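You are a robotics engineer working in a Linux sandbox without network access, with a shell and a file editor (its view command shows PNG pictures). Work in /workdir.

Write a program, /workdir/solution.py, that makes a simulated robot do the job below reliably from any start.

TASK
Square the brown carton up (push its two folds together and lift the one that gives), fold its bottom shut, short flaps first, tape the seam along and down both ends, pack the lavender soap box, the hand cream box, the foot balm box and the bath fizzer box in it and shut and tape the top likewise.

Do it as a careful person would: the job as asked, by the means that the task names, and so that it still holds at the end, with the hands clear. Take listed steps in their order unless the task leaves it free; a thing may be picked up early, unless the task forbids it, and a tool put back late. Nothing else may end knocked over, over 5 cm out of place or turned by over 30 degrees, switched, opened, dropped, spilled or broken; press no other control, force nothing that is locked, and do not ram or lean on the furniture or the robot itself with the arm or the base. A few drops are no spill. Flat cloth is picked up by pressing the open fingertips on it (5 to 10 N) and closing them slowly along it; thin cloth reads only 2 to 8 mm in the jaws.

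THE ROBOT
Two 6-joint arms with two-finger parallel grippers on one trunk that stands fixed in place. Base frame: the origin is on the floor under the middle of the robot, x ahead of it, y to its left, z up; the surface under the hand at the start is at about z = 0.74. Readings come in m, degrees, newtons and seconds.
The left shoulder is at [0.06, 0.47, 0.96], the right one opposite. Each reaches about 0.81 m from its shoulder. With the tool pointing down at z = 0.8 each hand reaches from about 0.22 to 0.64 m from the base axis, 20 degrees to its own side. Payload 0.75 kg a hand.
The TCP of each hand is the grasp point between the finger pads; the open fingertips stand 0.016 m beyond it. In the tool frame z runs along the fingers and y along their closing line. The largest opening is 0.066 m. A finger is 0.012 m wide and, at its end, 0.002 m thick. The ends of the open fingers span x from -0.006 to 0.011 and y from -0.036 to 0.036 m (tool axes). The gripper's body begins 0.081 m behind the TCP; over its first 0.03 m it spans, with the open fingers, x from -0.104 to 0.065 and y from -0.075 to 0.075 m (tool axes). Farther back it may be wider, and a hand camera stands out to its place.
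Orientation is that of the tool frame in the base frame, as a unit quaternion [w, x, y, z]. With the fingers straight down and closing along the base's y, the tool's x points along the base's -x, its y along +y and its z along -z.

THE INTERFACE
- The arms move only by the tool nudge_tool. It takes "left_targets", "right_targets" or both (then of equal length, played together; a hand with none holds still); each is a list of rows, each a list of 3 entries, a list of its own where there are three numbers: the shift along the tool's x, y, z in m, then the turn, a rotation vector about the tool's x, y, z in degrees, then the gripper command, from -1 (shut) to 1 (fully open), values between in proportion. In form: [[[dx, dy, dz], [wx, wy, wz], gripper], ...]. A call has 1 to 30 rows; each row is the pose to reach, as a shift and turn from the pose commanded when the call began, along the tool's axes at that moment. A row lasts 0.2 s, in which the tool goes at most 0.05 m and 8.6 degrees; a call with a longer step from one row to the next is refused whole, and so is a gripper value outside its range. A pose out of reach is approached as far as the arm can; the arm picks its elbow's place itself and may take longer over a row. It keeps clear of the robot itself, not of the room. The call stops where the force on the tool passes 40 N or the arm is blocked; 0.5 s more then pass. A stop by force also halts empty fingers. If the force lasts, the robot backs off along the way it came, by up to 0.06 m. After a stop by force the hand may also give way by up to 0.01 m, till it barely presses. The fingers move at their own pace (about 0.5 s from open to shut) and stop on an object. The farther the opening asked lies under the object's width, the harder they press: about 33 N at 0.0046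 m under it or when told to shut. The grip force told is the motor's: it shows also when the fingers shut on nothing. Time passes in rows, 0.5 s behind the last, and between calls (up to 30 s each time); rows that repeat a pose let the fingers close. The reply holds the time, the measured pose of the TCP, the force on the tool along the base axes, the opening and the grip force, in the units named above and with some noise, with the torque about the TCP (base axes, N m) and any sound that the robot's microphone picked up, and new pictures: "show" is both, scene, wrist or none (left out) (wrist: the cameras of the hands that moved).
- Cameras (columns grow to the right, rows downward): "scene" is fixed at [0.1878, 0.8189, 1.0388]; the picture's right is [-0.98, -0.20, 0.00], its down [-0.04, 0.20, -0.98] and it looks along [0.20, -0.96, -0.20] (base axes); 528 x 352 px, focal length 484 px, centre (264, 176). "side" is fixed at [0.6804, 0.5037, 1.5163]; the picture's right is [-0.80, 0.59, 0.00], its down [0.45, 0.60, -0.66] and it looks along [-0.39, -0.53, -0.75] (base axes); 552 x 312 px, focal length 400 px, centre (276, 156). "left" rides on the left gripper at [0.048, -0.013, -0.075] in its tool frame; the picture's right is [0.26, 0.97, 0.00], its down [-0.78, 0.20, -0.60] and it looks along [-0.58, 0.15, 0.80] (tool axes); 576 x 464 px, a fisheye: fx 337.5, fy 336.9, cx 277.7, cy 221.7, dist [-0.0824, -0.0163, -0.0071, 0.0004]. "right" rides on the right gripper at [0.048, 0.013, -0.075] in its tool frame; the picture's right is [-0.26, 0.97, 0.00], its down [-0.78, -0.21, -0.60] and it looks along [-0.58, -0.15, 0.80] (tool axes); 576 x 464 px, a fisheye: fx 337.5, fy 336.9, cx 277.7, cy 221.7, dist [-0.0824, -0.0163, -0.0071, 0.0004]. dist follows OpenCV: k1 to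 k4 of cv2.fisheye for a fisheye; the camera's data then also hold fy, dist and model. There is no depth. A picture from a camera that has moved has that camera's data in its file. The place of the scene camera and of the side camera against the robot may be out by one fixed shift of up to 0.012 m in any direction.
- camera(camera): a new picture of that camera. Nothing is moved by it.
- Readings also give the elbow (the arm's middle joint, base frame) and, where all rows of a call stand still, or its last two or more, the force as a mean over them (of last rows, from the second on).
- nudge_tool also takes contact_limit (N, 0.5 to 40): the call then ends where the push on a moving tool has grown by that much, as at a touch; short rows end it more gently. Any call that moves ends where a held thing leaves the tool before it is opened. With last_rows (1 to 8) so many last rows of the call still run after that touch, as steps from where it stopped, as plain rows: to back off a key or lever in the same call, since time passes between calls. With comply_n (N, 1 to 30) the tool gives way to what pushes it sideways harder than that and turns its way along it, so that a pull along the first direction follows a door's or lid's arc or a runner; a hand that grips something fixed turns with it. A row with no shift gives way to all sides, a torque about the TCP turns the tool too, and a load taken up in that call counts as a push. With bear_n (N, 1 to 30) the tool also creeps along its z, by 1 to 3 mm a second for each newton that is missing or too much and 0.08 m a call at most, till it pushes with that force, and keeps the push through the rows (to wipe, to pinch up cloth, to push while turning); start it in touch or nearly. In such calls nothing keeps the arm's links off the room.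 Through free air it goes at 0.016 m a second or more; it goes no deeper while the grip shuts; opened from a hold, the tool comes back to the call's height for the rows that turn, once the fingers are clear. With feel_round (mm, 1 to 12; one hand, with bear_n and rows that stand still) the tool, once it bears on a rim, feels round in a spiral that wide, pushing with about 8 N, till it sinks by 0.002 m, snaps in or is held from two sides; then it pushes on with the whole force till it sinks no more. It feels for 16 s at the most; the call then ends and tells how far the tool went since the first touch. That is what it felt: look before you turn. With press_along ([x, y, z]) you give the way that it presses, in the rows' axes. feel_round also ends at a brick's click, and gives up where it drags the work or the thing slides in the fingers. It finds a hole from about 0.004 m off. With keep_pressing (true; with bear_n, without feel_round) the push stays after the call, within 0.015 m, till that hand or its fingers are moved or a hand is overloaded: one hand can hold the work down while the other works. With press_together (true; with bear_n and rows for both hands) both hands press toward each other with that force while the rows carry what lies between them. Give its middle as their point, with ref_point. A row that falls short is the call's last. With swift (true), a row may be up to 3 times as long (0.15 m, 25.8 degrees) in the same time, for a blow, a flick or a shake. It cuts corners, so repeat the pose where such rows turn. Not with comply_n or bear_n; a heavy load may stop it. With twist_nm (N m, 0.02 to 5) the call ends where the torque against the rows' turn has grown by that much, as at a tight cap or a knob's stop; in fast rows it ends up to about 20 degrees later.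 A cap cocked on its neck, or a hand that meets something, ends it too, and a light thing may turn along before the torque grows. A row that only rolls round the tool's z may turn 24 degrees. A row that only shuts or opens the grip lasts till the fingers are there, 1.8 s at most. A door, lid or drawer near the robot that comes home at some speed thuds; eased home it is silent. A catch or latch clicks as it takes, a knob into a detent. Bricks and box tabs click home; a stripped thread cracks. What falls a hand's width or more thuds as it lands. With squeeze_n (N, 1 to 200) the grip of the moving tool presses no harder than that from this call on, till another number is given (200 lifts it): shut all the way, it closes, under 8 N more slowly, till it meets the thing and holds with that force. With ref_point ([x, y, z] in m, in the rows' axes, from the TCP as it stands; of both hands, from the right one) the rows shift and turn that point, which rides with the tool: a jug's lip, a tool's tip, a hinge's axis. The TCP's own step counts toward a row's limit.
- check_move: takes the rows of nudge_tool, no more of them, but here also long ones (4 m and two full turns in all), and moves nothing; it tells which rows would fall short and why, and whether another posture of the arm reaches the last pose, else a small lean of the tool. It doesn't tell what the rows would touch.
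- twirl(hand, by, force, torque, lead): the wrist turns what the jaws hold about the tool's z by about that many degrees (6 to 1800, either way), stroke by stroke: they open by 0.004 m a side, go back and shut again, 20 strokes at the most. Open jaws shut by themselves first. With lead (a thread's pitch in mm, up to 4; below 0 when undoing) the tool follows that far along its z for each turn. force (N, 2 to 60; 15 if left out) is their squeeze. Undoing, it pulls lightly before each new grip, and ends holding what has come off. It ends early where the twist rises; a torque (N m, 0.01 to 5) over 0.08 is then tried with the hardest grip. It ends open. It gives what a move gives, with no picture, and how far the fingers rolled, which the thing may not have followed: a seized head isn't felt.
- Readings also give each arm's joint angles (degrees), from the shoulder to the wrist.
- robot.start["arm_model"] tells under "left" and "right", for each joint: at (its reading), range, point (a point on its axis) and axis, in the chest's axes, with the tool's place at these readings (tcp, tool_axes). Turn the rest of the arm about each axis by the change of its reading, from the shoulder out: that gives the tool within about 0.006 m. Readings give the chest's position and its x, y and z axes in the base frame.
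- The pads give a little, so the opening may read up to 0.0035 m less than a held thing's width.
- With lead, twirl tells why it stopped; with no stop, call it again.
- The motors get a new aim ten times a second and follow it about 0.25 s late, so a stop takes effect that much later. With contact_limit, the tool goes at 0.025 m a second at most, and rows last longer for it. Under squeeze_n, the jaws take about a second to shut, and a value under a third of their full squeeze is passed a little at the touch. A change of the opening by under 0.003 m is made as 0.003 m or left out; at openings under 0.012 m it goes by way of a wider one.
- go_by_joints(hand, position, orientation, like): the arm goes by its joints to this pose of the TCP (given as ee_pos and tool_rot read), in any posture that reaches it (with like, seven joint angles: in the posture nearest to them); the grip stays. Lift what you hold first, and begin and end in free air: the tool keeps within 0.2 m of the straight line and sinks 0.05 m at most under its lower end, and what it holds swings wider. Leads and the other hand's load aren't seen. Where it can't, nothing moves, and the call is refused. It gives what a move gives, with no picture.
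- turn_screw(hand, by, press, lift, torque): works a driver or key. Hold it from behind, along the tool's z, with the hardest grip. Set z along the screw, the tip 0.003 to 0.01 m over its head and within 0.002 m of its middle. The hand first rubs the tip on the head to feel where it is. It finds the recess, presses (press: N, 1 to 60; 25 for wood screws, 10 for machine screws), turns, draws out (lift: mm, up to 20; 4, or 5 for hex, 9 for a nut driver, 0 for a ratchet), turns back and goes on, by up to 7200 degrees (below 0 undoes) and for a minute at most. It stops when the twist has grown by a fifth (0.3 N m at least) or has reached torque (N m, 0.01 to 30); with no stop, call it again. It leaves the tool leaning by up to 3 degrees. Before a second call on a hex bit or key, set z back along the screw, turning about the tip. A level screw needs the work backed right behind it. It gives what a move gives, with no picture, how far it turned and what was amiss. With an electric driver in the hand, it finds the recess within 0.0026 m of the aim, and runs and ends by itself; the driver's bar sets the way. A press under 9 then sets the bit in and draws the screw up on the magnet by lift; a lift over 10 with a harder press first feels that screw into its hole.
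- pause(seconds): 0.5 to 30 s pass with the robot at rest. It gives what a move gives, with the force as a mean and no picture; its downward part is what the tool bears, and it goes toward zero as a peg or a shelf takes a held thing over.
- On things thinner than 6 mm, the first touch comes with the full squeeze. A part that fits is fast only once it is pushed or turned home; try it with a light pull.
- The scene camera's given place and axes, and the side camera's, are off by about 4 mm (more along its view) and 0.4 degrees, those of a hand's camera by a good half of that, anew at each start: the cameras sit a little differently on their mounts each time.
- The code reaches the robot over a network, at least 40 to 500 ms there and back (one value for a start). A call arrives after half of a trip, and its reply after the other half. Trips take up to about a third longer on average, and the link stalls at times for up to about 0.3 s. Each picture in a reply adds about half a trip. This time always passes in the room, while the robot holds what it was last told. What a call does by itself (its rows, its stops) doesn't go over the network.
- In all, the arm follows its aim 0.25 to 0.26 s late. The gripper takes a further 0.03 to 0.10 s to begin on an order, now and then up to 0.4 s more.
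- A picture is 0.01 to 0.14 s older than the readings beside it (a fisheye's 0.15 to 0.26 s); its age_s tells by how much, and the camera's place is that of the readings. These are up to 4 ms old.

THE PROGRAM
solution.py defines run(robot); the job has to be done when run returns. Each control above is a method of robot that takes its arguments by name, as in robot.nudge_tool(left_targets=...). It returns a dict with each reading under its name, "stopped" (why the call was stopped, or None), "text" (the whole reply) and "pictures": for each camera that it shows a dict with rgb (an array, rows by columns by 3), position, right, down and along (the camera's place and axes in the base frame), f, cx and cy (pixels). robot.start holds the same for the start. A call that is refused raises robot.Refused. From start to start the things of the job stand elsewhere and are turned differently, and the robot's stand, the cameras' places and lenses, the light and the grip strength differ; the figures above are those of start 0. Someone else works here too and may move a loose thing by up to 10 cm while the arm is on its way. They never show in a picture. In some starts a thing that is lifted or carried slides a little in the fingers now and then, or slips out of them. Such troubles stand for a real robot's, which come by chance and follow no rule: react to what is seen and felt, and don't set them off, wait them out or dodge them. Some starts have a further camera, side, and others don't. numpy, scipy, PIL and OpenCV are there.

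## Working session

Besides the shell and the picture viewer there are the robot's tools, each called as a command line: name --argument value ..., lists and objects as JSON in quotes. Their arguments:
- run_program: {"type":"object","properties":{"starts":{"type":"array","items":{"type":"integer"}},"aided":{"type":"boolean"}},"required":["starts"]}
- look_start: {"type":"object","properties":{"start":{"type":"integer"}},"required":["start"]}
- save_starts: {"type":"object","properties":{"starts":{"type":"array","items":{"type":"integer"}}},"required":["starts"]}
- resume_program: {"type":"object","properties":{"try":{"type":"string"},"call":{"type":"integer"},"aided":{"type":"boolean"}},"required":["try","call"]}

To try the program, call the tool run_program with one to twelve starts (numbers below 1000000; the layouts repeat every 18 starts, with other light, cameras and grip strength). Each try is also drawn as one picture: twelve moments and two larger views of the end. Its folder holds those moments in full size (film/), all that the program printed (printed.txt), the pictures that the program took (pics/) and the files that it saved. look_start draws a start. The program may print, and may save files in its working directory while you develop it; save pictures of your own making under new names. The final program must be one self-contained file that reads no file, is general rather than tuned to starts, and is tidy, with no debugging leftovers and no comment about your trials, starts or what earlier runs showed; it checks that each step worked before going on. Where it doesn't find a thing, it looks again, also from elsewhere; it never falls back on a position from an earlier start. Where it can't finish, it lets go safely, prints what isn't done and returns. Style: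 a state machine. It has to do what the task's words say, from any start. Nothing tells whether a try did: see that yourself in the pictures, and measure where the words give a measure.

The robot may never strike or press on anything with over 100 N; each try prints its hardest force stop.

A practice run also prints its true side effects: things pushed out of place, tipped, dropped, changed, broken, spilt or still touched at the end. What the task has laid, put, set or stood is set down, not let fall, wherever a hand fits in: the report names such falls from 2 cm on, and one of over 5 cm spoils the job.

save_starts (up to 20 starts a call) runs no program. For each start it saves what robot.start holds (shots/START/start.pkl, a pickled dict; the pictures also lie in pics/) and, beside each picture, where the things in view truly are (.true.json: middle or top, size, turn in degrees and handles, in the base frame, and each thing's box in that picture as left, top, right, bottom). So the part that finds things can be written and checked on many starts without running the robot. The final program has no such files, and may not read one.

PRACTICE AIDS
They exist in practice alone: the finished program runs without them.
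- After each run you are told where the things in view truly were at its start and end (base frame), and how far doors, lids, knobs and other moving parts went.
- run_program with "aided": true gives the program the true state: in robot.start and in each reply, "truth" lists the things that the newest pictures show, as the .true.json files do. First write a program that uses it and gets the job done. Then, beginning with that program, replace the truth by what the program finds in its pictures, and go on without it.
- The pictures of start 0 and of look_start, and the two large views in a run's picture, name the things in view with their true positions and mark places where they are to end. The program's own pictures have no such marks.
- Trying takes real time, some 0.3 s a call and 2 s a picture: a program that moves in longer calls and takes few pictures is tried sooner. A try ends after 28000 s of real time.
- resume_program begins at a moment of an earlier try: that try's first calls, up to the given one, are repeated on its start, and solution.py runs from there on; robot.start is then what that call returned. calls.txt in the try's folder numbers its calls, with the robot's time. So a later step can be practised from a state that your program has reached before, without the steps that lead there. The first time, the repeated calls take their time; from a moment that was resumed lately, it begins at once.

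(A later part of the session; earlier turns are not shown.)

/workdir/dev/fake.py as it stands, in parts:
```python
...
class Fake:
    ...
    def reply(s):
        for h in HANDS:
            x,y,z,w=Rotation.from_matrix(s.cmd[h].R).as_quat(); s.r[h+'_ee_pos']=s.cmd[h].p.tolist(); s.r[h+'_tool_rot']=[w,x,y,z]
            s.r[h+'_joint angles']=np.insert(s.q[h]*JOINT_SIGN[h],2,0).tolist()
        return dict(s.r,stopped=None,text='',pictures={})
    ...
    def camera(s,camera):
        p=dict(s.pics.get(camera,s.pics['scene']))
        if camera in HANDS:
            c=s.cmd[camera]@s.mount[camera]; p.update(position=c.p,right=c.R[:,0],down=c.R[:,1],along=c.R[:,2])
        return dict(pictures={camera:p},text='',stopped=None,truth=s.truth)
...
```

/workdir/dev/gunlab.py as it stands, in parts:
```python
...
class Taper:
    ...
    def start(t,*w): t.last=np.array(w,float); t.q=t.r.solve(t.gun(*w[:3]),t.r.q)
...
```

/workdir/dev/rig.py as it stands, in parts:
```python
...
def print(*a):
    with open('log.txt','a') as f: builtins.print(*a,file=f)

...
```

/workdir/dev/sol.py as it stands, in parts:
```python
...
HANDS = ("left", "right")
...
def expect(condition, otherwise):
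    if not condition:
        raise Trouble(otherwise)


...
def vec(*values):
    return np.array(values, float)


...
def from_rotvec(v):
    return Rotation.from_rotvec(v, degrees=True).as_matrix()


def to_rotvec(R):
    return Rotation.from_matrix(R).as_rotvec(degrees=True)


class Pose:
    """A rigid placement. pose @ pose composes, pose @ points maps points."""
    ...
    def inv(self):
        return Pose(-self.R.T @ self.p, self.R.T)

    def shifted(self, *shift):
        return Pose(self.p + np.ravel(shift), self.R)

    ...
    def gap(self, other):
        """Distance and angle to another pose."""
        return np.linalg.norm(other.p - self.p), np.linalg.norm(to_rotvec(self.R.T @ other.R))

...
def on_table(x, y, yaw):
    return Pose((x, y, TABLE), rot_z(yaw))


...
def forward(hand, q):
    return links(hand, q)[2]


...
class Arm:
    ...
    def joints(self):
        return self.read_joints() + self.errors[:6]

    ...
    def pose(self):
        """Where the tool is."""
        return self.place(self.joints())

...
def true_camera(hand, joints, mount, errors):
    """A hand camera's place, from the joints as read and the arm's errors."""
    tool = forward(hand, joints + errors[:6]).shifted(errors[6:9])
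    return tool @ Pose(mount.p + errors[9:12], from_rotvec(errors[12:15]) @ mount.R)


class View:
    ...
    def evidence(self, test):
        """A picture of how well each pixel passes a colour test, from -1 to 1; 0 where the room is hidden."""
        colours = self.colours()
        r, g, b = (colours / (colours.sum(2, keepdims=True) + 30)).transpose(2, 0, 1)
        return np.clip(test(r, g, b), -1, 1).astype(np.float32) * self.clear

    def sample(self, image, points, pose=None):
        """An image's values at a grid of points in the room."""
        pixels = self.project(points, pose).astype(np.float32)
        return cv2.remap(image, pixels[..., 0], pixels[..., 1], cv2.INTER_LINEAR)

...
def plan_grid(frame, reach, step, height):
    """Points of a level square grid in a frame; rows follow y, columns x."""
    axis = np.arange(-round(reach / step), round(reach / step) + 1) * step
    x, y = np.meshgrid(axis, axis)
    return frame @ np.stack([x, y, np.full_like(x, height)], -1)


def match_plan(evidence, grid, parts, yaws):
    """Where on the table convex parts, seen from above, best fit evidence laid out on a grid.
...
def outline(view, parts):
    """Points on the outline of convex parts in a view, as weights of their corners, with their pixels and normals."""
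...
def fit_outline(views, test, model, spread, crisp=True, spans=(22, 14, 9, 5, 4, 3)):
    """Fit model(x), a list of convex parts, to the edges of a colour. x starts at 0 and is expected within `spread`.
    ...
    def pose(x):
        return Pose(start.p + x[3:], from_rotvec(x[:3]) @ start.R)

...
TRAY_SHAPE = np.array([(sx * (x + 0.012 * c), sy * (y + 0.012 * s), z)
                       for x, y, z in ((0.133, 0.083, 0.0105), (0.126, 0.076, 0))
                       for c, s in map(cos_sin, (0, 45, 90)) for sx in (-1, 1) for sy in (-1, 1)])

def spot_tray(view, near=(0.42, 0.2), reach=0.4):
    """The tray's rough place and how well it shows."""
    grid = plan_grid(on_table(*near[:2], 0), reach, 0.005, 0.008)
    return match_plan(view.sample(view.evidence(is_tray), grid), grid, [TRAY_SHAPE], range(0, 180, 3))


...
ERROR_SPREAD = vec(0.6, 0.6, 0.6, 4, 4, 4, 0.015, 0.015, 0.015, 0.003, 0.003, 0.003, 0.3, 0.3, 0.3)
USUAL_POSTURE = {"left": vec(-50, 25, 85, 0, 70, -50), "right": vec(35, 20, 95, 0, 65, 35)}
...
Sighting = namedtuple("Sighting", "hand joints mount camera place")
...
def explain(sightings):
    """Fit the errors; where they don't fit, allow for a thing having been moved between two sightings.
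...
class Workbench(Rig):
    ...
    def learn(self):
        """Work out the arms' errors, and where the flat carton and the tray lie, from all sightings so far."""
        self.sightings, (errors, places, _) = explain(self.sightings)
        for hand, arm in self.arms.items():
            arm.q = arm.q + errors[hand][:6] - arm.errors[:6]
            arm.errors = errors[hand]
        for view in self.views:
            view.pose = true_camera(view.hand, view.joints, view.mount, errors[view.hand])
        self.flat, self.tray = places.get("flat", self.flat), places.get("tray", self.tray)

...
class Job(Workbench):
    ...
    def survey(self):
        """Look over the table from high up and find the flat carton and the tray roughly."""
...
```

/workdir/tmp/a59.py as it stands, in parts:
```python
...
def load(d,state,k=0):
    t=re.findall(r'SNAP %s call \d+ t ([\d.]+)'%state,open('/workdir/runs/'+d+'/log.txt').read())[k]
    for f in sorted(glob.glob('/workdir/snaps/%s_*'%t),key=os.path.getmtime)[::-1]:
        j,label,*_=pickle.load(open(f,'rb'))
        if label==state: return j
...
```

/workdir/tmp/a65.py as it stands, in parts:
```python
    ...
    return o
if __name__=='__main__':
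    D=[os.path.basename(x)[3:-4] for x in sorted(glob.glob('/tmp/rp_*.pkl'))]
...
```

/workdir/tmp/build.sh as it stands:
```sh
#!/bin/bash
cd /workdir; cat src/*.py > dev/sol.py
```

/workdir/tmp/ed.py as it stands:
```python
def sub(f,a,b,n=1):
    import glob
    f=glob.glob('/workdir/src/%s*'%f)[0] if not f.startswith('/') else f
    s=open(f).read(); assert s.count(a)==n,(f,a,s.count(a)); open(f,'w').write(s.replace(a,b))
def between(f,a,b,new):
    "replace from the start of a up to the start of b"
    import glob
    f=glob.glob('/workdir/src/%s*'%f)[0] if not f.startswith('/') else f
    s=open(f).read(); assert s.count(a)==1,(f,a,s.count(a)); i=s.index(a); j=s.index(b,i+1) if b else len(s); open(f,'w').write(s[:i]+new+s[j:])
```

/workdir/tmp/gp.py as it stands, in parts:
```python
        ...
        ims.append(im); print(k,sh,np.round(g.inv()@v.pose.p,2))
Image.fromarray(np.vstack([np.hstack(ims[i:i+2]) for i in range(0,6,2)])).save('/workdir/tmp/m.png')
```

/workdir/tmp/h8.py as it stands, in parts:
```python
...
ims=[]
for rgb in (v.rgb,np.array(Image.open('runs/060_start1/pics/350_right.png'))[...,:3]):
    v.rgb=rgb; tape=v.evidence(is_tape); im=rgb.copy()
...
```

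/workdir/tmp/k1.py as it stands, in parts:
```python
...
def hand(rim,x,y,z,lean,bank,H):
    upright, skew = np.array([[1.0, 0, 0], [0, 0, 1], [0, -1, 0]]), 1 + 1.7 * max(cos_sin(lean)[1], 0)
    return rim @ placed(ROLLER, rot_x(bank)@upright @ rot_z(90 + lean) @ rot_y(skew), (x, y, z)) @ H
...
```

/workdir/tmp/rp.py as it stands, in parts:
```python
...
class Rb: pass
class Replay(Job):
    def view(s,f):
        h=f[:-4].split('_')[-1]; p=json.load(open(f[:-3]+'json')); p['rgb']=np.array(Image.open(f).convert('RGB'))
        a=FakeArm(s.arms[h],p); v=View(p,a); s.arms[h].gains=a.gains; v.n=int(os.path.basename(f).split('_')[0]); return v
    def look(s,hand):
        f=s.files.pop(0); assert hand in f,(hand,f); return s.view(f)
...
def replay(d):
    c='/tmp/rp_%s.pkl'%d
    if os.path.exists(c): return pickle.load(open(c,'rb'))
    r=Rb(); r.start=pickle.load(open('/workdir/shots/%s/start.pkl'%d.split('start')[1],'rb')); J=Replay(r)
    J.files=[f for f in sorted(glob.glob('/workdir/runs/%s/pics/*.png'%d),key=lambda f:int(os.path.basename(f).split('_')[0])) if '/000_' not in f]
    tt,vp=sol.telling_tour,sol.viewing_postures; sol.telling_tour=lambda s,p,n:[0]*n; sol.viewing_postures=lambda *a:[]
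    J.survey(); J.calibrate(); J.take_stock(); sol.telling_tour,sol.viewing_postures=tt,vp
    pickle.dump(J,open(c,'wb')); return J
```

```bash
cd /workdir && cp solution.py tmp/solution_run119.py && ls runs/119_start78/pics | grep png | sort -n | sed 's/_left.png/l/;s/_right.png/r/' | tr '\n' ' '; sed -n 1,95p src/30_camera.py
```

```text
000l 000r 000_scene.png 000_side.png 003l 005r 009l 011r 015l 017r 022r 027r 034r 039r 043r 048r 053r 057r 061r 069l 074l 081l 086l 091l 094l 099l 102l 106l 109l 113l 116l 120l 138l 141l 144l 167r 171r 174r 180l 184l 190l 211l 214r 217l 220r 238l 241r 253l 256r 259l 262r 266l 269r 286l 290r 294l 297r 300l 303r 314l 317r 320l 324r 327l 330r 337l 340r 343l 347r 366l 369r 372l 375r 389r 392r 395r 405r 409r 459l 463r 466l 469r 472l 475r 481r 488r 509l 513r 516l 519r 522l 525r 533l 536r 539l 542r 545l 548r 556l 559r 562l 565r 568l 571r 578l 581r 585l 588r 591l 594l 597l 609l 612r 616l 619r 629l 632r 635l 638r 641l 644r 651l 654r 658l 661r 664l 667r 670l 673l 676l 680l 694l 698r 701l 704r 707l 710r 717l 720r 723l 726r 730l 733r 736l 739l 742l 746l 777l 781r 784l 787r 790l 793l 796l 800l 829l 854l 879l 882l 885l 888l 891l 916l 920r 924l 927r 930l 933r 936l 939l 942l 955l 958r 961l 964r 967l 970r 977l 981r 984l 987r 990l 993l 996l 1003r 1006r 1009r 1012l 1015l 

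# ----------------------------------------------------------------- cameras

MAT_COLOUR = vec(105, 130, 118)
FINGER_CORNERS = np.array([(-0.003, 0, 0.016), (0.009, 0, 0.016), (0.009, 0.003, 0.016), (-0.003, 0.003, 0.016),
                           (-0.024, 0.001, -0.05), (0.032, 0.003, -0.045), (0.032, 0.025, -0.045),
                           (-0.024, 0.025, -0.05),
                           (0.02, 0.025, -0.07), (-0.017, 0.025, -0.075), (-0.017, 0.005, -0.075)])


def camera_pose(picture):
    axes = np.array([picture["right"], picture["down"], picture["along"]]).T
    return Pose(picture["position"], Rotation.from_matrix(axes).as_matrix())


def true_camera(hand, joints, mount, errors):
    """A hand camera's place, from the joints as read and the arm's errors."""
    tool = forward(hand, joints + errors[:6]).shifted(errors[6:9])
    return tool @ Pose(mount.p + errors[9:12], from_rotvec(errors[12:15]) @ mount.R)


class View:
    """A picture from a hand's fisheye camera, with the place it was taken from."""

    def __init__(self, picture, arm):
        self.focal, self.centre = vec(picture["f"], picture["fy"]), vec(picture["cx"], picture["cy"])
        self.dist = np.array(picture["dist"], float)
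        self.hand, self.joints, self.mount = arm.hand, arm.read_joints(), arm.read_pose().inv() @ camera_pose(picture)
        self.pose = true_camera(arm.hand, self.joints, self.mount, arm.errors)
        self.rgb = np.asarray(picture["rgb"])
        self.clear = self.unobstructed(arm.width)
        arm.gains = self.white_balance(arm.gains)
        self.gains = np.ones(3) if arm.gains is None else arm.gains

    def bend(self, angle):
        t = np.minimum(angle, 1.25) ** 2
        k = self.dist
        return 1 + t * (k[0] + t * (k[1] + t * (k[2] + t * k[3])))

    def project(self, points, pose=None):
        q = (pose or self.pose).inv() @ points
        radius = np.hypot(q[..., 0], q[..., 1]) + 1e-12
        angle = np.arctan2(radius, q[..., 2])
        return self.centre + self.focal * q[..., :2] * (angle * self.bend(angle) / radius)[..., None]

    def unobstructed(self, opening):
        """1 where the picture shows the room, 0 on the fingers and outside the lens's circle."""
        mask = np.zeros(self.rgb.shape[:2], np.uint8)
        cv2.circle(mask, tuple(int(v) for v in self.centre), 305, 1, -1)
        for side in (-1, 1):
            corners = (FINGER_CORNERS + (0, opening / 2, 0)) * (1, side, 1)
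            hull = cv2.convexHull(self.project(corners, self.mount).astype(np.int32))
            cv2.fillConvexPoly(mask, hull, 0)
            cv2.polylines(mask, [hull], True, 0, 26)
        mask[:2] = mask[-2:] = mask[:, :2] = mask[:, -2:] = 0
        return mask

    def white_balance(self, gains):
        """Gains that give the green table top its usual colour; the camera's last ones where too little of it shows.

        While a camera has none, the table top is the greenest large area."""
        pixels = cv2.blur(self.rgb, (3, 3))[::3, ::3][self.clear[::3, ::3] > 0].astype(float)
        if gains is None:
            tints, slack, cast = np.arange(0.115, 0.01, -0.01), 0.07, 1
        else:
            tints, slack, cast = [0.065], 0.03, gains / gains[1]
        (r, g, b), total = (pixels * cast).T, (pixels * cast).sum(1) + 30
        tint, likely = (g - r) / total, (np.abs((g - b) / total - 0.03) < slack) & (total > 170)
        for middle in tints:
            green = likely & (np.abs(tint - middle) < 0.02)
            if green.sum() > 1500:
                for _ in range(3 if gains is None else 0):
                    green = likely & (np.abs(tint - np.median(tint[green])) < 0.02)
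                return MAT_COLOUR / np.median(pixels[green], axis=0)
        return gains

    def colours(self):
        return cv2.GaussianBlur(self.rgb.astype(np.float32), (0, 0), 0.8) * self.gains.astype(np.float32)

    def evidence(self, test):
        """A picture of how well each pixel passes a colour test, from -1 to 1; 0 where the room is hidden."""
        colours = self.colours()
        r, g, b = (colours / (colours.sum(2, keepdims=True) + 30)).transpose(2, 0, 1)
        return np.clip(test(r, g, b), -1, 1).astype(np.float32) * self.clear

    def sample(self, image, points, pose=None):
        """An image's values at a grid of points in the room."""
        pixels = self.project(points, pose).astype(np.float32)
        return cv2.remap(image, pixels[..., 0], pixels[..., 1], cv2.INTER_LINEAR)

    def shows(self, pixels):
        return map_coordinates(self.clear, [pixels[..., 1], pixels[..., 0]], order=0) > 0
```

save_starts --starts '[72,73,74,75,76,77,78,79,80,81]'

```text
shots/72: start.pkl, pics/000_scene.true.json, pics/000_right.true.json, pics/000_left.true.json, pics/000_side.true.json
shots/73: start.pkl, pics/000_scene.true.json, pics/000_right.true.json, pics/000_left.true.json, pics/000_side.true.json
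shots/74: start.pkl, pics/000_scene.true.json, pics/000_right.true.json, pics/000_left.true.json, pics/000_side.true.json
shots/75: start.pkl, pics/000_scene.true.json, pics/000_right.true.json, pics/000_left.true.json, pics/000_side.true.json
shots/76: start.pkl, pics/000_scene.true.json, pics/000_right.true.json, pics/000_left.true.json, pics/000_side.true.json
shots/77: start.pkl, pics/000_scene.true.json, pics/000_right.true.json, pics/000_left.true.json, pics/000_side.true.json
shots/78: start.pkl, pics/000_scene.true.json, pics/000_right.true.json, pics/000_left.true.json, pics/000_side.true.json
shots/79: start.pkl, pics/000_scene.true.json, pics/000_right.true.json, pics/000_left.true.json, pics/000_side.true.json
shots/80: start.pkl, pics/000_scene.true.json, pics/000_right.true.json, pics/000_left.true.json, pics/000_side.true.json
shots/81: start.pkl, pics/000_scene.true.json, pics/000_right.true.json, pics/000_left.true.json, pics/000_side.true.json
```

```bash
cd /workdir/tmp && cat > a66.py <<'EOF'
from rp import *
d='119_start78'; J=replay(d); V={}
for f in J.files:
    v=J.view(f); V[v.n]=v
pickle.dump(V,open('/tmp/V78.pkl','wb'))
rows=[]
for grp in ((314,317,320,324,327,330),(509,513,516,519,629,632)):
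    rows.append(np.hstack([cv2.resize(V[n].rgb,None,fx=.52,fy=.52,interpolation=cv2.INTER_AREA) for n in grp]))
    rows.append(np.hstack([cv2.resize(np.dstack([(127+127*V[n].evidence(is_card)).astype('u1')]*3),None,fx=.52,fy=.52,interpolation=cv2.INTER_AREA) for n in grp]))
    for n in grp: print(n,V[n].hand,V[n].gains)
Image.fromarray(np.vstack(rows)).save('/tmp/m.png')
for h in HANDS: print(J.arms[h].errors)
print([(s.hand[0],s.place) for s in J.sightings])
EOF
python3 a66.py
```

```text
314 left [0.938 0.942 0.929]
317 right [0.946 0.963 0.975]
320 left [0.847 0.844 0.837]
324 right [1.04  1.048 1.063]
327 left [0.833 0.833 0.843]
330 right [0.938 0.963 0.975]
509 left [0.963 0.956 0.959]
513 right [0.691 0.714 0.711]
516 left [0.963 0.949 0.944]
519 right [0.897 0.912 0.922]
629 left [0.833 0.833 0.819]
632 right [1.01  1.024 1.026]
[ -0.307  -3.43    1.13    2.943  -0.98   -2.068  -0.003   0.008  -0.02    0.047  -0.03    0.052  -2.826 -12.835   0.134]
[ 0.117  0.219 -0.154 -3.949  0.292 -3.874 -0.006  0.009 -0.001 -0.004 -0.001  0.005 -0.238 -0.01  -0.025]
[('r', 'flat'), ('r', 'flat'), ('r', 'flat'), ('r', 'flat'), ('r', 'flat'), ('r', 'flat'), ('r', 'flat'), ('r', 'flat'), ('r', 'flat'), ('l', 'tray'), ('l', 'tray'), ('l', 'tray'), ('l', 'tray'), ('l', 'tray'), ('l', 'tray'), ('l', 'tray'), ('l', 'tray'), ('l', 'tray')]
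```

View /tmp/m.png

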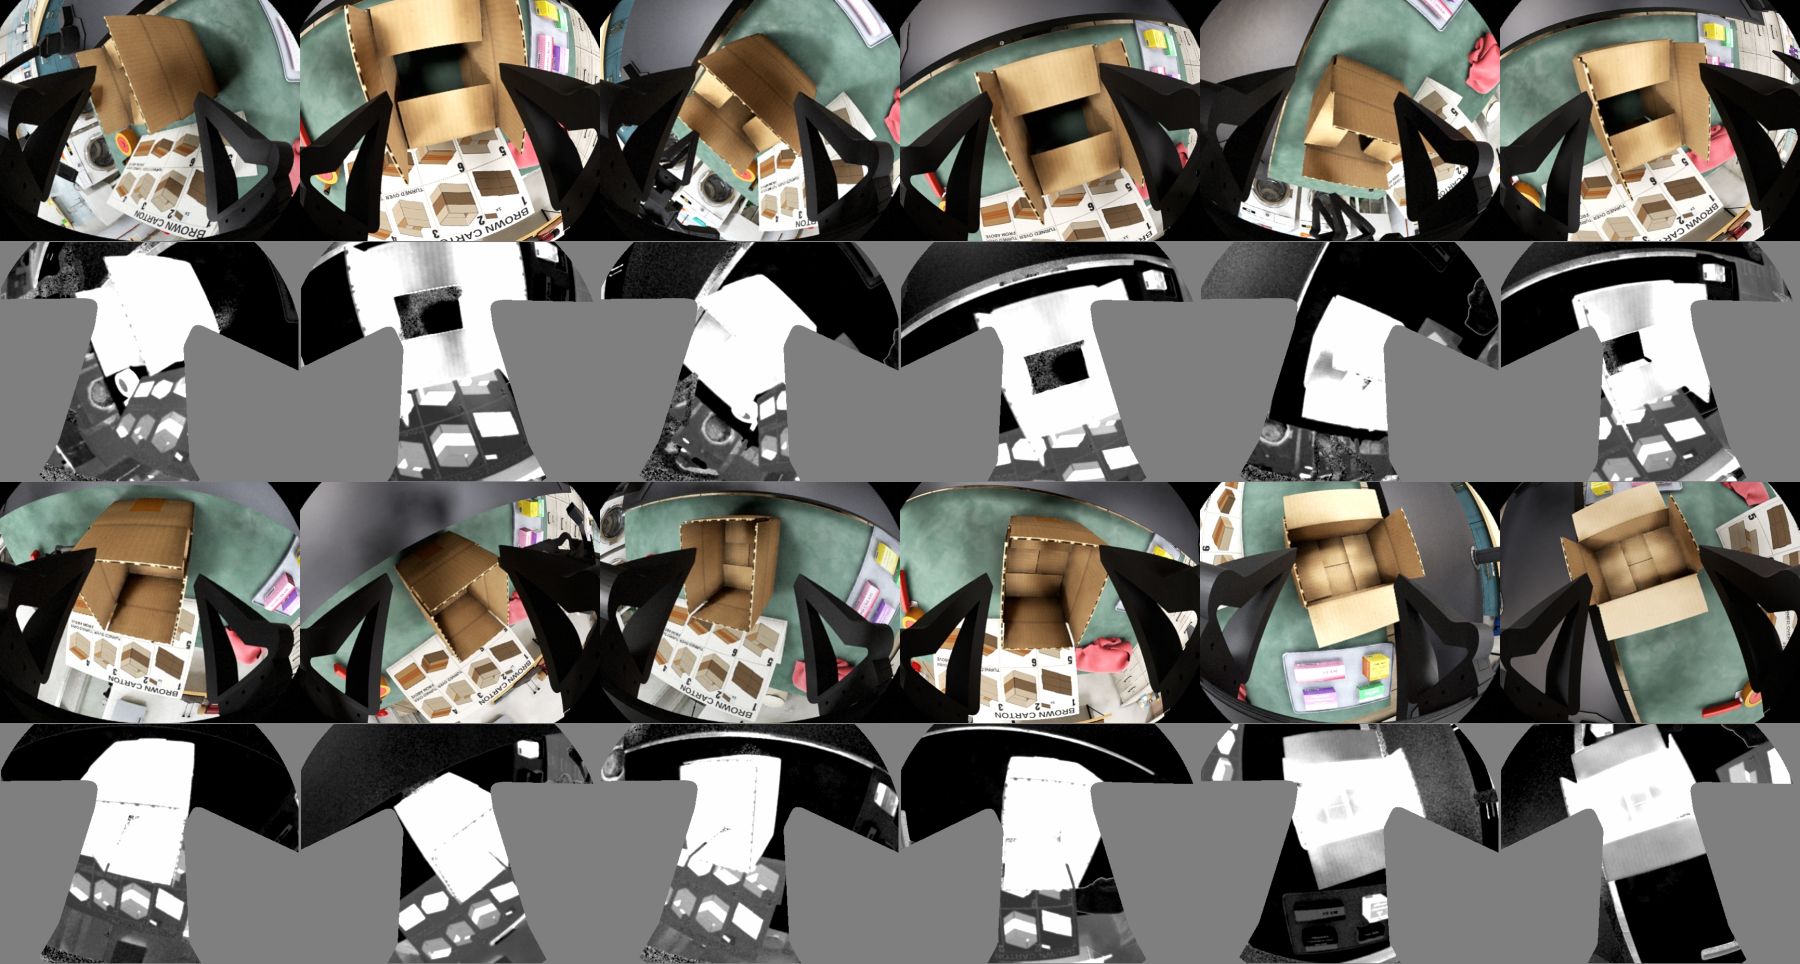

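```bash
cd /workdir && sed -n '/^Sighting/,$p' src/50_views.py; grep -n "ERROR_SPREAD\|^[A-Z_, ]* =" src/50_views.py
```

```text
Sighting = namedtuple("Sighting", "hand joints mount camera place")


def viewing_postures(space, points, distances, count, share=0.62):
    """Postures, drawn at random, from which a hand's camera sees at least a share of these points."""
    arm, lens, found = space.arm, space.arm.lens, []
    middle = (points.min(0) + points.max(0)) / 2
    for _ in range(9000):
        R = aim(RANDOM.uniform(-180, 180), RANDOM.uniform(0, 80), RANDOM.uniform(-180, 180))
        sight = R @ lens.mount.R @ unit(vec(RANDOM.uniform(-0.1, 0.1), RANDOM.uniform(-0.3, 0.05), 1))
        pose = placed(lens.mount.p, R, middle - sight * RANDOM.uniform(*distances))
        q = arm.solve(pose) if sight[2] < -0.6 else None
        if q is None or q[2] < 35 or not 20 < q[4] < 112 or abs(q[3]) > 85:
            continue
        if lens.shows(lens.project(points, pose @ lens.mount)).mean() >= share and space.room(q) > 0.03:
            found.append(q)
            if len(found) == count:
                break
    return found


def telling_tour(space, postures, count):
    """Those of the postures that tell most about the arm's errors, in an order that can be travelled."""
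    arm = space.arm

    def slopes(q):
        exact = true_camera(arm.hand, q, arm.lens.mount, np.zeros(15))
        off = [true_camera(arm.hand, q, arm.lens.mount, e) @ exact.inv() for e in 0.01 * np.diag(ERROR_SPREAD)]
        middle = exact @ vec(0, 0, 0.27)
        return 100 * np.array([np.r_[(o @ middle - middle) / 0.0008, to_rotvec(o.R) / 0.2] for o in off])

    gains = [s @ s.T for s in map(slopes, postures)]
    known, last, tour = np.eye(15), arm.q, []
    for _ in range(count):
        worth = [np.linalg.slogdet(known + g)[1] - np.abs(q - last).max() / 300 for g, q in zip(gains, postures)]
        best = next((i for i in np.argsort(worth)[::-1] if not tour or space.passable(last, postures[i], (0, 0))), None)
        if best is None:
            break
        known, last = known + gains.pop(best), postures.pop(best)
        tour.append(last)
    return tour


def fit_errors(sightings):
    """Both arms' errors by hand, the places by name, and each sighting's misfit."""
    first = {s.place: true_camera(*s[:3], np.zeros(15)) @ s.camera.inv() for s in sightings}
    aims = [s.camera @ vec(0, 0, 0.27) for s in sightings]

    def unpack(x):
        errors = {hand: x[15 * i:15 * i + 15] * ERROR_SPREAD for i, hand in enumerate(HANDS)}
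        return errors, {name: on_table(*x[30 + 3 * i:33 + 3 * i] * (0.01, 0.01, 1)) for i, name in enumerate(first)}

    def misfit(x):
        (errors, places), rows = unpack(x), []
        for s, point in zip(sightings, aims):
            off = places[s.place].inv() @ true_camera(*s[:3], errors[s.hand]) @ s.camera.inv()
            rows += [(off @ point - point) / 0.0008, to_rotvec(off.R) / 0.2]
        for hand, q in USUAL_POSTURE.items():
            rows.append((forward(hand, q + errors[hand][:6]).p + errors[hand][6:9] - forward(hand, q).p) / 0.005)
        return np.concatenate(rows + [x[:30]])

    x = np.r_[np.zeros(30), np.ravel([(*100 * place.p[:2], place.yaw) for place in first.values()])]
    for loss in ("linear", "soft_l1"):
        x = least_squares(misfit, x, loss=loss, f_scale=2.0, max_nfev=8).x
    return *unpack(x), np.linalg.norm(misfit(x)[:6 * len(sightings)].reshape(-1, 6), axis=1)


def explain(sightings):
    """Fit the errors; where they don't fit, allow for a thing having been moved between two sightings.

    Returns the sightings, with a new name for such a thing's earlier place, and the fit."""
    best = sightings, fit_errors(sightings)
    if best[1][2].max() > 12:
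        seen = [best[1][1][s.place].inv() @ true_camera(*s[:3], best[1][0][s.hand]) @ s.camera.inv() for s in sightings]
        jumps = [(a.place == b.place) * np.dot(p.gap(q), (1, 0.002))
                 for a, b, p, q in zip(sightings, sightings[1:], seen, seen[1:])]
        for cut in np.argsort(jumps)[::-1][:3]:
            name = sightings[cut].place
            other = [s._replace(place=f"{name} before {cut}") if i <= cut and s.place == name else s
                     for i, s in enumerate(sightings)]
            fit = fit_errors(other)
            if np.minimum(fit[2], 20).sum() < 0.75 * np.minimum(best[1][2], 20).sum():
                best = other, fit
    return best
6:ERROR_SPREAD = vec(0.6, 0.6, 0.6, 4, 4, 4, 0.015, 0.015, 0.015, 0.003, 0.003, 0.003, 0.3, 0.3, 0.3)
7:USUAL_POSTURE = {"left": vec(-50, 25, 85, 0, 70, -50), "right": vec(35, 20, 95, 0, 65, 35)}
18:        R = aim(RANDOM.uniform(-180, 180), RANDOM.uniform(0, 80), RANDOM.uniform(-180, 180))
37:        off = [true_camera(arm.hand, q, arm.lens.mount, e) @ exact.inv() for e in 0.01 * np.diag(ERROR_SPREAD)]
59:        errors = {hand: x[15 * i:15 * i + 15] * ERROR_SPREAD for i, hand in enumerate(HANDS)}
```

```bash
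cd /workdir/tmp && cat > a67.py <<'EOF'
from rp import *
J=replay('119_start78')
ims=[]
T=on_table(.393,.242,172)
for v in [v for v in J.views if v.hand=='left'][3:]:
    s=[s for s in J.sightings if np.array_equal(s.joints,v.joints)]
    im=v.rgb.copy(); v.pose=true_camera('left',v.joints,v.mount,np.zeros(15))
    if s:
        P=v.pose@s[0].camera.inv(); print(v.n,P.p,'yaw %.1f tilt %.1f'%(P.yaw,np.degrees(np.arccos(P.R[2,2]))),v.joints.round())
        for p in outline(v,[P@TRAY_SHAPE])[1]: cv2.circle(im,(int(p[0]),int(p[1])),2,(255,0,0),-1)
    else: print(v.n,'none')
    ims.append(cv2.resize(im,None,fx=.55,fy=.55,interpolation=cv2.INTER_AREA))
ims+=[ims[0]*0]*(-len(ims)%5)
Image.fromarray(np.vstack([np.hstack(ims[i:i+5]) for i in range(0,len(ims),5)])).save('/tmp/m.png')
EOF
python3 a67.py
```

```text
69 [0.382 0.252 0.742] yaw 175.4 tilt 4.0 [-33.  26.  82.  -8.  95.  -9.]
74 [0.401 0.276 0.737] yaw 177.9 tilt 0.3 [-80. -13. 136.  54.  62. 110.]
81 [0.438 0.198 0.757] yaw -97.7 tilt 11.3 [   8.   38.   80.  -48.   88. -115.]
86 none
91 [0.391 0.269 0.741] yaw 177.4 tilt 1.5 [-77.  28.  92.  50.  92. 100.]
94 [0.411 0.282 0.751] yaw 177.3 tilt 2.5 [-93.  -0. 141.  41.  84. -24.]
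99 [0.378 0.248 0.747] yaw 175.3 tilt 3.2 [ -36.   48.   42.    1.  105. -145.]
102 none
106 [0.399 0.28  0.738] yaw 177.4 tilt 2.5 [ -82.    5.  124.   46.   60. -162.]
109 [0.388 0.262 0.729] yaw 176.8 tilt 3.4 [ -45.    2.  132.    6.   20. -113.]
113 none
116 none
120 [0.475 0.159 0.71 ] yaw 91.2 tilt 5.7 [ 15.  26. 104. -29. 104.  50.]
```

View /tmp/m.png

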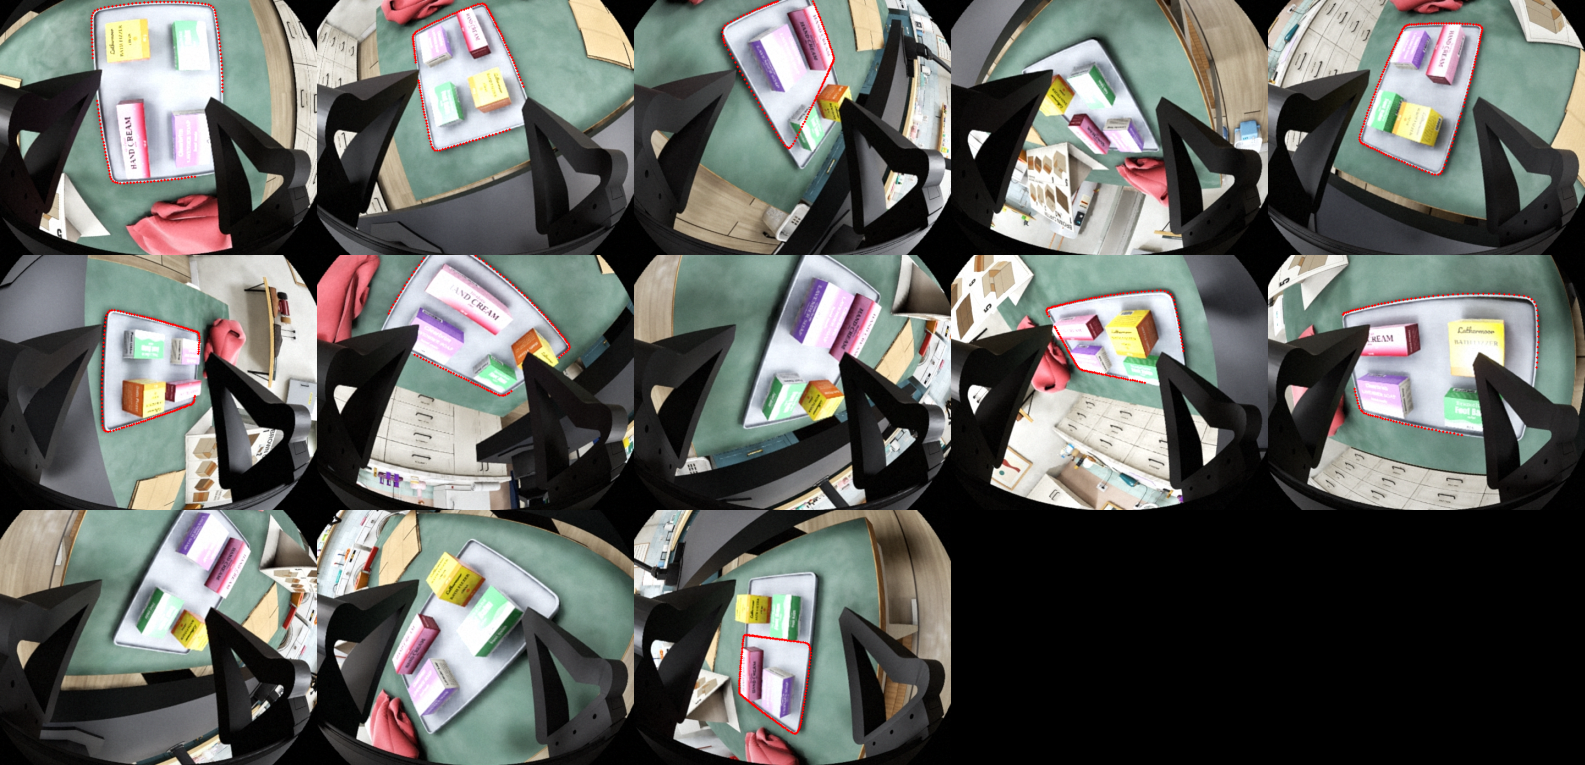

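```bash
cd /workdir/tmp && grep -n "def plan_grid" -A32 ../src/30_camera.py | cut -d- -f2- && cat > cal.py <<'EOF'
"""calibration tours of the unaided tries: J,R,L=tours('119_start78')"""
from rp import *
from multiprocessing import Pool
ALL=[os.path.basename(x) for x in sorted(glob.glob('/workdir/runs/11[149]_*')+glob.glob('/workdir/runs/12[0-9]_*')) if os.path.exists(x+'/pics') and os.path.exists('/workdir/shots/%s/start.pkl'%x.split('start')[1])]
def tours(d):
    c='/tmp/cal_%s.pkl'%d
    if os.path.exists(c): return pickle.load(open(c,'rb'))
    r=Rb(); r.start=pickle.load(open('/workdir/shots/%s/start.pkl'%d.split('start')[1],'rb')); J=Replay(r)
    J.files=[f for f in sorted(glob.glob('/workdir/runs/%s/pics/*.png'%d),key=lambda f:int(os.path.basename(f).split('_')[0])) if '/000_' not in f]
    J.survey(); R,L=[],[]
    while 'right' in J.files[0]: R.append(J.look('right'))
    while 'left' in J.files[0] and (not L or int(os.path.basename(J.files[0]).split('_')[0])-L[-1].n<12): L.append(J.look('left'))
    J.robot=None
    for a in J.arms.values(): a.reply={k:v for k,v in a.reply.items() if k!='pictures'}
    pickle.dump((J,R,L),open(c,'wb')); return J,R,L
def sightings(J,R,L):
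    S=[]
    for views,f,name in ((R,sol.sight_flat,'flat'),(L,sol.sight_tray,'tray')):
        for v in views:
            c=f(v,getattr(J,name))
            if c is not None: S.append(Sighting(v.hand,v.joints,v.mount,c,name))
    return S
def one(d):
    J,R,L=tours(d); S=sightings(J,R,L); S2,(e,p,m)=explain(S); pickle.dump((S,e,p),open('/tmp/S_%s_%s.pkl'%(sys.argv[1],d),'wb'))
    n=sum(s.hand=='right' for s in S); k=sum(s.hand=='right' for s in S2)
    return '%s r%d/%d l%d/%d kept %d max %.0f %.0f med %.1f %.1f prior %.1f %.1f wr %s %s'%(d.replace('start',''),n,len(R),len(S)-n,len(L),len(S2),m[:k].max(),m[k:].max(),np.median(m[:k]),np.median(m[k:]),*[np.abs(e[h]/ERROR_SPREAD).max() for h in HANDS[::-1]],e['left'][3:6].round().astype(int),[k for k in p if ' ' in k] or '')
if __name__=='__main__':
    with Pool(2) as p: print('\n'.join(p.map(one,ALL)))
EOF
time python3 cal.py old
```

```text
148:def plan_grid(frame, reach, step, height):
    """Points of a level square grid in a frame; rows follow y, columns x."""
    axis = np.arange(-round(reach / step), round(reach / step) + 1) * step
    x, y = np.meshgrid(axis, axis)
    return frame @ np.stack([x, y, np.full_like(x, height)], -1)


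def match_plan(evidence, grid, parts, yaws):
    """Where on the table convex parts, seen from above, best fit evidence laid out on a grid.

    Returns (place, score)."""
    step = grid[0, 1, 0] - grid[0, 0, 0]
    half = int(np.linalg.norm(np.vstack(parts)[:, :2], axis=1).max() / step) + 6
    best = (None, -np.inf)
    for yaw in yaws:
        inside = np.zeros((2 * half + 1,) * 2, np.uint8)
        for part in parts:
            corners = 8 * (half + (part @ rot_z(yaw).T)[:, :2] / step)
            cv2.fillConvexPoly(inside, cv2.convexHull(np.round(corners).astype(np.int32)), 1, shift=3)
        band = np.ones((9, 9), np.uint8)
        kernel = 2.0 * inside - 0.5 * cv2.erode(inside, band) - cv2.dilate(inside, band)
        score = cv2.filter2D(evidence, -1, kernel / np.abs(kernel).sum(), borderType=cv2.BORDER_CONSTANT)
        if score.max() > best[1]:
            best = (on_table(*grid[np.unravel_index(score.argmax(), score.shape)][:2], yaw), score.max())
    return best


def find_edges(view, image, pixels, normal, span, least, colours=None):
    """The strongest fall of an image along each normal, within span pixels, and which of them are clear edges.

    With colours given, an edge is put where they change fastest within that fall."""
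    steps = np.arange(-span - 2, span + 2.01, 0.5)
    lines = pixels[:, None] + steps[None, :, None] * normal[:, None]
111_53 r9/10 l9/13 kept 18 max 11 41 med 2.1 3.7 prior 1.9 1.1 wr [-4 -3 -3] 
111_54 r9/10 l9/9 kept 18 max 5 13 med 1.4 1.8 prior 0.9 1.0 wr [ 2  1 -2] 
111_55 r9/10 l9/9 kept 18 max 4 7 med 1.5 3.2 prior 1.1 1.3 wr [-2  2 -2] 
111_56 r9/9 l9/9 kept 18 max 7 10 med 3.6 2.6 prior 1.2 1.4 wr [-2 -1  1] 
111_57 r9/9 l9/10 kept 18 max 9 14 med 1.7 5.4 prior 0.8 1.0 wr [3 1 0] 
111_58 r9/9 l9/9 kept 18 max 12 6 med 2.0 3.6 prior 0.9 2.7 wr [ 0 -1 -1] 
111_59 r9/10 l9/10 kept 18 max 4 3 med 1.7 1.7 prior 1.5 2.0 wr [-1  1 -1] 
111_60 r10/10 l9/13 kept 19 max 15 9 med 2.5 3.7 prior 1.1 1.9 wr [ 2 -3  2] 
111_61 r9/10 l9/9 kept 18 max 10 14 med 2.6 3.2 prior 0.7 1.5 wr [ 1 -1  0] 
111_64 r9/9 l10/10 kept 19 max 2 17 med 1.2 3.8 prior 1.8 1.6 wr [-3 -2 -3] 
114_62 r9/10 l9/11 kept 18 max 7 20 med 1.9 2.7 prior 1.0 1.0 wr [-2 -2  4] 
114_63 r9/13 l9/11 kept 18 max 8 69 med 2.3 4.5 prior 1.7 2.5 wr [-2 -1 -5] 
114_65 r8/9 l10/12 kept 18 max 3 26 med 1.8 3.0 prior 0.9 1.2 wr [2 0 1] 
114_66 r9/9 l9/13 kept 18 max 3 4 med 1.8 1.6 prior 1.8 0.8 wr [-1 -2  1] 
114_67 r9/10 l8/10 kept 17 max 5 43 med 2.7 3.8 prior 1.2 2.0 wr [-1  0  2] 
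114_68 r9/9 l10/11 kept 19 max 4 63 med 1.7 8.2 prior 0.8 6.2 wr [ 0 -1  0] 
114_69 r9/9 l9/10 kept 18 max 3 5 med 1.5 3.3 prior 1.4 1.0 wr [-1 -1  1] 
114_70 r9/9 l9/13 kept 18 max 4 3 med 1.1 1.8 prior 1.2 0.8 wr [-3 -1 -1] 
114_71 r9/10 l9/12 kept 18 max 7 81 med 2.3 8.7 prior 0.6 1.0 wr [-4 -3 -4] 
114_89 r9/10 l8/13 kept 17 max 5 18 med 2.3 4.0 prior 1.3 2.8 wr [-4 -3 -3] 
119_68 r9/9 l9/12 kept 18 max 4 76 med 1.8 5.2 prior 0.9 1.7 wr [0 0 0] 
119_69 r9/9 l9/10 kept 18 max 3 5 med 1.5 3.5 prior 1.3 1.1 wr [-1 -1  1] 
119_72 r10/11 l9/10 kept 19 max 6 6 med 1.4 2.1 prior 1.5 1.0 wr [ 1  1 -2] 
119_73 r10/11 l9/10 kept 19 max 5 19 med 1.4 4.1 prior 1.0 1.4 wr [-3  2 -2] 
119_74 r9/10 l9/10 kept 18 max 5 18 med 2.8 2.6 prior 1.5 1.6 wr [-2 -1  2] 
119_75 r9/9 l9/10 kept 18 max 8 63 med 1.8 6.0 prior 0.9 3.2 wr [ 2  1 -1] 
119_76 r9/9 l9/9 kept 18 max 8 5 med 2.1 3.7 prior 2.1 0.8 wr [ 0 -1 -1] 
119_77 r9/9 l9/9 kept 18 max 5 4 med 2.4 2.2 prior 1.1 1.4 wr [-1  1 -1] 
119_78 r9/9 l9/13 kept 18 max 7 457 med 3.9 69.6 prior 1.5 42.8 wr [ 3 -1 -2] 
119_79 r9/10 l9/9 kept 18 max 11 30 med 2.3 2.5 prior 0.7 1.7 wr [ 1 -1  0] 
119_80 r9/12 l9/12 kept 18 max 2 24 med 1.2 5.7 prior 1.0 1.9 wr [-2 -2  5] 
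119_81 r8/9 l9/9 kept 17 max 3 24 med 2.1 3.5 prior 1.7 1.4 wr [-2 -1 -5] 
real	2m3.551s
user	3m46.908s
sys	0m6.387s
```

```bash
cd /workdir/tmp && cat > e3.py <<'EOF'
from ed import *
between('40','def spot_tray(',None,'''def spot_tray(view, near=(0.42, 0.2), reach=0.4, yaws=range(0, 180, 3), height=0.0):
    """The tray's rough place and how well it shows, if the table top seems to be at this height."""
    grid = plan_grid(on_table(*near[:2], 0), reach, 0.005, 0.008 + height)
    place, score = match_plan(view.sample(view.evidence(is_tray), grid), grid, [TRAY_SHAPE], yaws)
    return place.shifted(0, 0, height), score


def sight_tray(view, near):
    """The camera's pose in the tray's frame, or None where the picture doesn't show enough of it."""
    def varied(guess, x):
        return guess @ Pose(x[:3], from_rotvec(x[3:]))

    def fit(guess):
        x, share, count = fit_outline([view], is_not_mat, lambda x: [varied(guess, x) @ TRAY_SHAPE],
                                      vec(0.03, 0.03, 0.03, 6, 6, 6), crisp=False)
        return varied(guess, x), share, count

    guesses = [spot_tray(view, near.p, 0.28, near.yaw + np.arange(-30, 31, 3), z)[0] for z in (-0.025, 0, 0.025)]
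    place, share, count = fit(max(map(fit, guesses), key=lambda found: found[1] ** 2 * found[2])[0])
    return place.inv() @ view.pose if share > 0.62 and share * count > 85 else None
''')
between('50','def fit_errors(',None,'''def disparity(a, b):
    return np.dot(a.gap(b), (1, 0.002))


def fit_errors(sightings):
    """Both arms' errors by hand, the places by name, and each sighting's misfit.

    Round by round, sightings that do not fit the others count for less."""
    aims, seen = [s.camera @ vec(0, 0, 0.27) for s in sightings], {}
    for s in sightings:
        seen.setdefault(s.place, []).append(true_camera(*s[:3], np.zeros(15)) @ s.camera.inv())

    def unpack(x):
        errors = {hand: x[15 * i:15 * i + 15] * ERROR_SPREAD for i, hand in enumerate(HANDS)}
        return errors, {name: on_table(*x[30 + 3 * i:33 + 3 * i] * (0.01, 0.01, 1)) for i, name in enumerate(seen)}

    def offsets(x):
        (errors, places), rows = unpack(x), []
        for s, point in zip(sightings, aims):
            off = places[s.place].inv() @ true_camera(*s[:3], errors[s.hand]) @ s.camera.inv()
            rows.append(np.r_[(off @ point - point) / 0.0008, to_rotvec(off.R) / 0.2])
        return np.array(rows)

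    def misfit(x, weights):
        errors = unpack(x)[0]
        usual = [(forward(hand, q + errors[hand][:6]).p + errors[hand][6:9] - forward(hand, q).p) / 0.005
                 for hand, q in USUAL_POSTURE.items()]
        return np.concatenate([*(offsets(x) * weights), *usual, x[:30]])

    middles = [min(places, key=lambda a: sum(disparity(a, b) for b in places)) for places in seen.values()]
    x = np.r_[np.zeros(30), np.ravel([(*100 * place.p[:2], place.yaw) for place in middles])]
    for scale in (40, 20, 10, 6, 6):
        weights = 1 / np.hypot(1, np.linalg.norm(offsets(x), axis=1, keepdims=True) / scale)
        x = least_squares(misfit, x, args=(weights,), max_nfev=3).x
    return *unpack(x), np.linalg.norm(offsets(x), axis=1)


def explain(sightings):
    """Fit the errors; where they don't fit, allow for a thing having been moved between two sightings.

    Returns the sightings, with a new name for such a thing's earlier place, and the fit."""
    best = sightings, fit_errors(sightings)
    if best[1][2].max() > MISFIT:
        seen = [best[1][1][s.place].inv() @ true_camera(*s[:3], best[1][0][s.hand]) @ s.camera.inv() for s in sightings]
        jumps = [(a.place == b.place) * disparity(p, q) for a, b, p, q in zip(sightings, sightings[1:], seen, seen[1:])]
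        for cut in np.argsort(jumps)[::-1][:3]:
            name = sightings[cut].place
            other = [s._replace(place=f"{name} before {cut}") if i <= cut and s.place == name else s
                     for i, s in enumerate(sightings)]
            fit = fit_errors(other)
            if np.minimum(fit[2], MISFIT).sum() < np.minimum(best[1][2], MISFIT).sum() - 0.75 * MISFIT:
                best = other, fit
    return best
''')
sub('50','''Sighting = namedtuple''','''MISFIT = 20  # in units of a sighting's usual scatter; beyond it the sighting is false, or its thing was moved
Sighting = namedtuple''')
sub('70','''        """Work out the arms' errors, and where the flat carton and the tray lie, from all sightings so far."""
        self.sightings, (errors, places, _) = explain(self.sightings)
''','''        """Work out the arms' errors, and where the flat carton and the tray lie, from all sightings so far."""
        sightings, (errors, places, misfits) = explain(self.sightings)
        self.sightings = [s for s, misfit in zip(sightings, misfits) if misfit < MISFIT]
        for hand in HANDS:
            expect(sum(s.hand == hand for s in self.sightings) > 4, f"the {hand} camera's sightings do not agree")
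''')
EOF
python3 e3.py && cd .. && bash tmp/build.sh && python3 tmp/lint.py && cd tmp && time python3 cal.py new
```

```text
lines 3061 max len 120
over120 []
trailing []
no doc __init__ 205
unused local is_mat b
no doc __init__ 1011
111_53 r9/10 l12/13 kept 21 max 12 19 med 2.0 2.3 prior 1.7 1.1 wr [-4 -3 -3] 
111_54 r9/10 l9/9 kept 18 max 5 14 med 1.4 1.9 prior 0.8 1.0 wr [ 2  1 -2] 
111_55 r9/10 l9/9 kept 18 max 4 7 med 1.5 3.0 prior 1.1 1.2 wr [-3  2 -2] 
111_56 r9/9 l9/9 kept 18 max 7 10 med 3.4 2.5 prior 1.0 1.3 wr [-2 -1  1] 
111_57 r9/9 l9/10 kept 18 max 9 15 med 1.6 5.0 prior 0.8 0.8 wr [3 1 0] 
111_58 r9/9 l9/9 kept 18 max 12 6 med 1.8 3.7 prior 0.9 2.7 wr [ 0 -1 -1] 
111_59 r9/10 l10/10 kept 19 max 4 33 med 1.7 1.9 prior 1.5 1.8 wr [-1  1 -1] 
111_60 r10/10 l12/13 kept 22 max 16 20 med 2.3 4.9 prior 1.1 2.1 wr [ 2 -4  3] 
111_61 r9/10 l9/9 kept 18 max 10 14 med 2.4 2.8 prior 0.7 1.3 wr [ 1 -1 -1] 
111_64 r9/9 l10/10 kept 19 max 2 19 med 1.2 3.4 prior 1.8 1.1 wr [-3 -2 -4] 
114_62 r9/10 l10/11 kept 19 max 7 20 med 2.1 2.1 prior 1.0 1.0 wr [-2 -2  4] 
114_63 r9/13 l10/11 kept 19 max 8 38 med 2.3 2.6 prior 1.7 2.3 wr [-2 -1 -5] 
114_65 r8/9 l11/12 kept 19 max 3 28 med 1.8 3.0 prior 0.9 1.1 wr [2 0 1] 
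114_66 r9/9 l11/13 kept 20 max 3 4 med 1.8 2.6 prior 1.8 1.1 wr [-1 -2  1] 
114_67 r9/10 l9/10 kept 18 max 5 45 med 2.7 3.5 prior 1.2 1.3 wr [-1  0  2] 
114_68 r9/9 l10/11 kept 19 max 4 72 med 1.7 4.0 prior 0.8 1.3 wr [ 0  0 -1] 
114_69 r9/9 l9/10 kept 18 max 3 6 med 1.5 3.1 prior 1.4 1.1 wr [-1 -1  1] 
114_70 r9/9 l11/13 kept 20 max 4 5 med 1.2 2.1 prior 1.2 0.9 wr [-3 -1 -1] 
114_71 r9/10 l12/12 kept 21 max 7 23 med 2.0 5.3 prior 0.7 1.1 wr [-4 -3 -4] 
114_89 r9/10 l12/13 kept 21 max 5 19 med 2.3 3.9 prior 1.3 2.6 wr [-4 -3 -4] 
119_68 r9/9 l9/12 kept 18 max 4 80 med 1.8 3.7 prior 0.9 1.1 wr [ 0  0 -1] 
119_69 r9/9 l9/10 kept 18 max 3 6 med 1.5 2.9 prior 1.3 1.1 wr [-1 -1  1] 
119_72 r10/11 l9/10 kept 19 max 6 5 med 1.4 2.7 prior 1.4 1.1 wr [ 1  1 -2] 
119_73 r10/11 l9/10 kept 19 max 5 21 med 1.4 3.6 prior 1.1 1.0 wr [-3  2 -2] 
119_74 r9/10 l9/10 kept 18 max 5 19 med 2.6 2.5 prior 1.4 1.5 wr [-2 -1  2] 
119_75 r9/9 l10/10 kept 19 max 8 68 med 1.8 4.7 prior 0.9 2.1 wr [2 1 0] 
119_76 r9/9 l9/9 kept 18 max 9 5 med 2.0 3.6 prior 2.1 0.8 wr [ 0 -1 -1] 
119_77 r9/9 l9/9 kept 18 max 5 4 med 2.3 2.1 prior 1.1 1.4 wr [-1  1 -1] 
119_78 r9/9 l12/13 kept 21 max 8 25 med 3.7 4.7 prior 1.5 1.0 wr [ 2 -4  2] 
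119_79 r9/10 l9/9 kept 18 max 11 32 med 2.3 2.4 prior 0.7 1.3 wr [ 1 -1  0] 
119_80 r9/12 l12/12 kept 21 max 2 24 med 1.2 5.6 prior 1.0 1.5 wr [-2 -2  4] 
119_81 r8/9 l9/9 kept 17 max 3 25 med 2.1 3.5 prior 1.7 1.4 wr [-2 -1 -5] 
real	2m18.228s
user	3m58.122s
sys	0m7.282s
```

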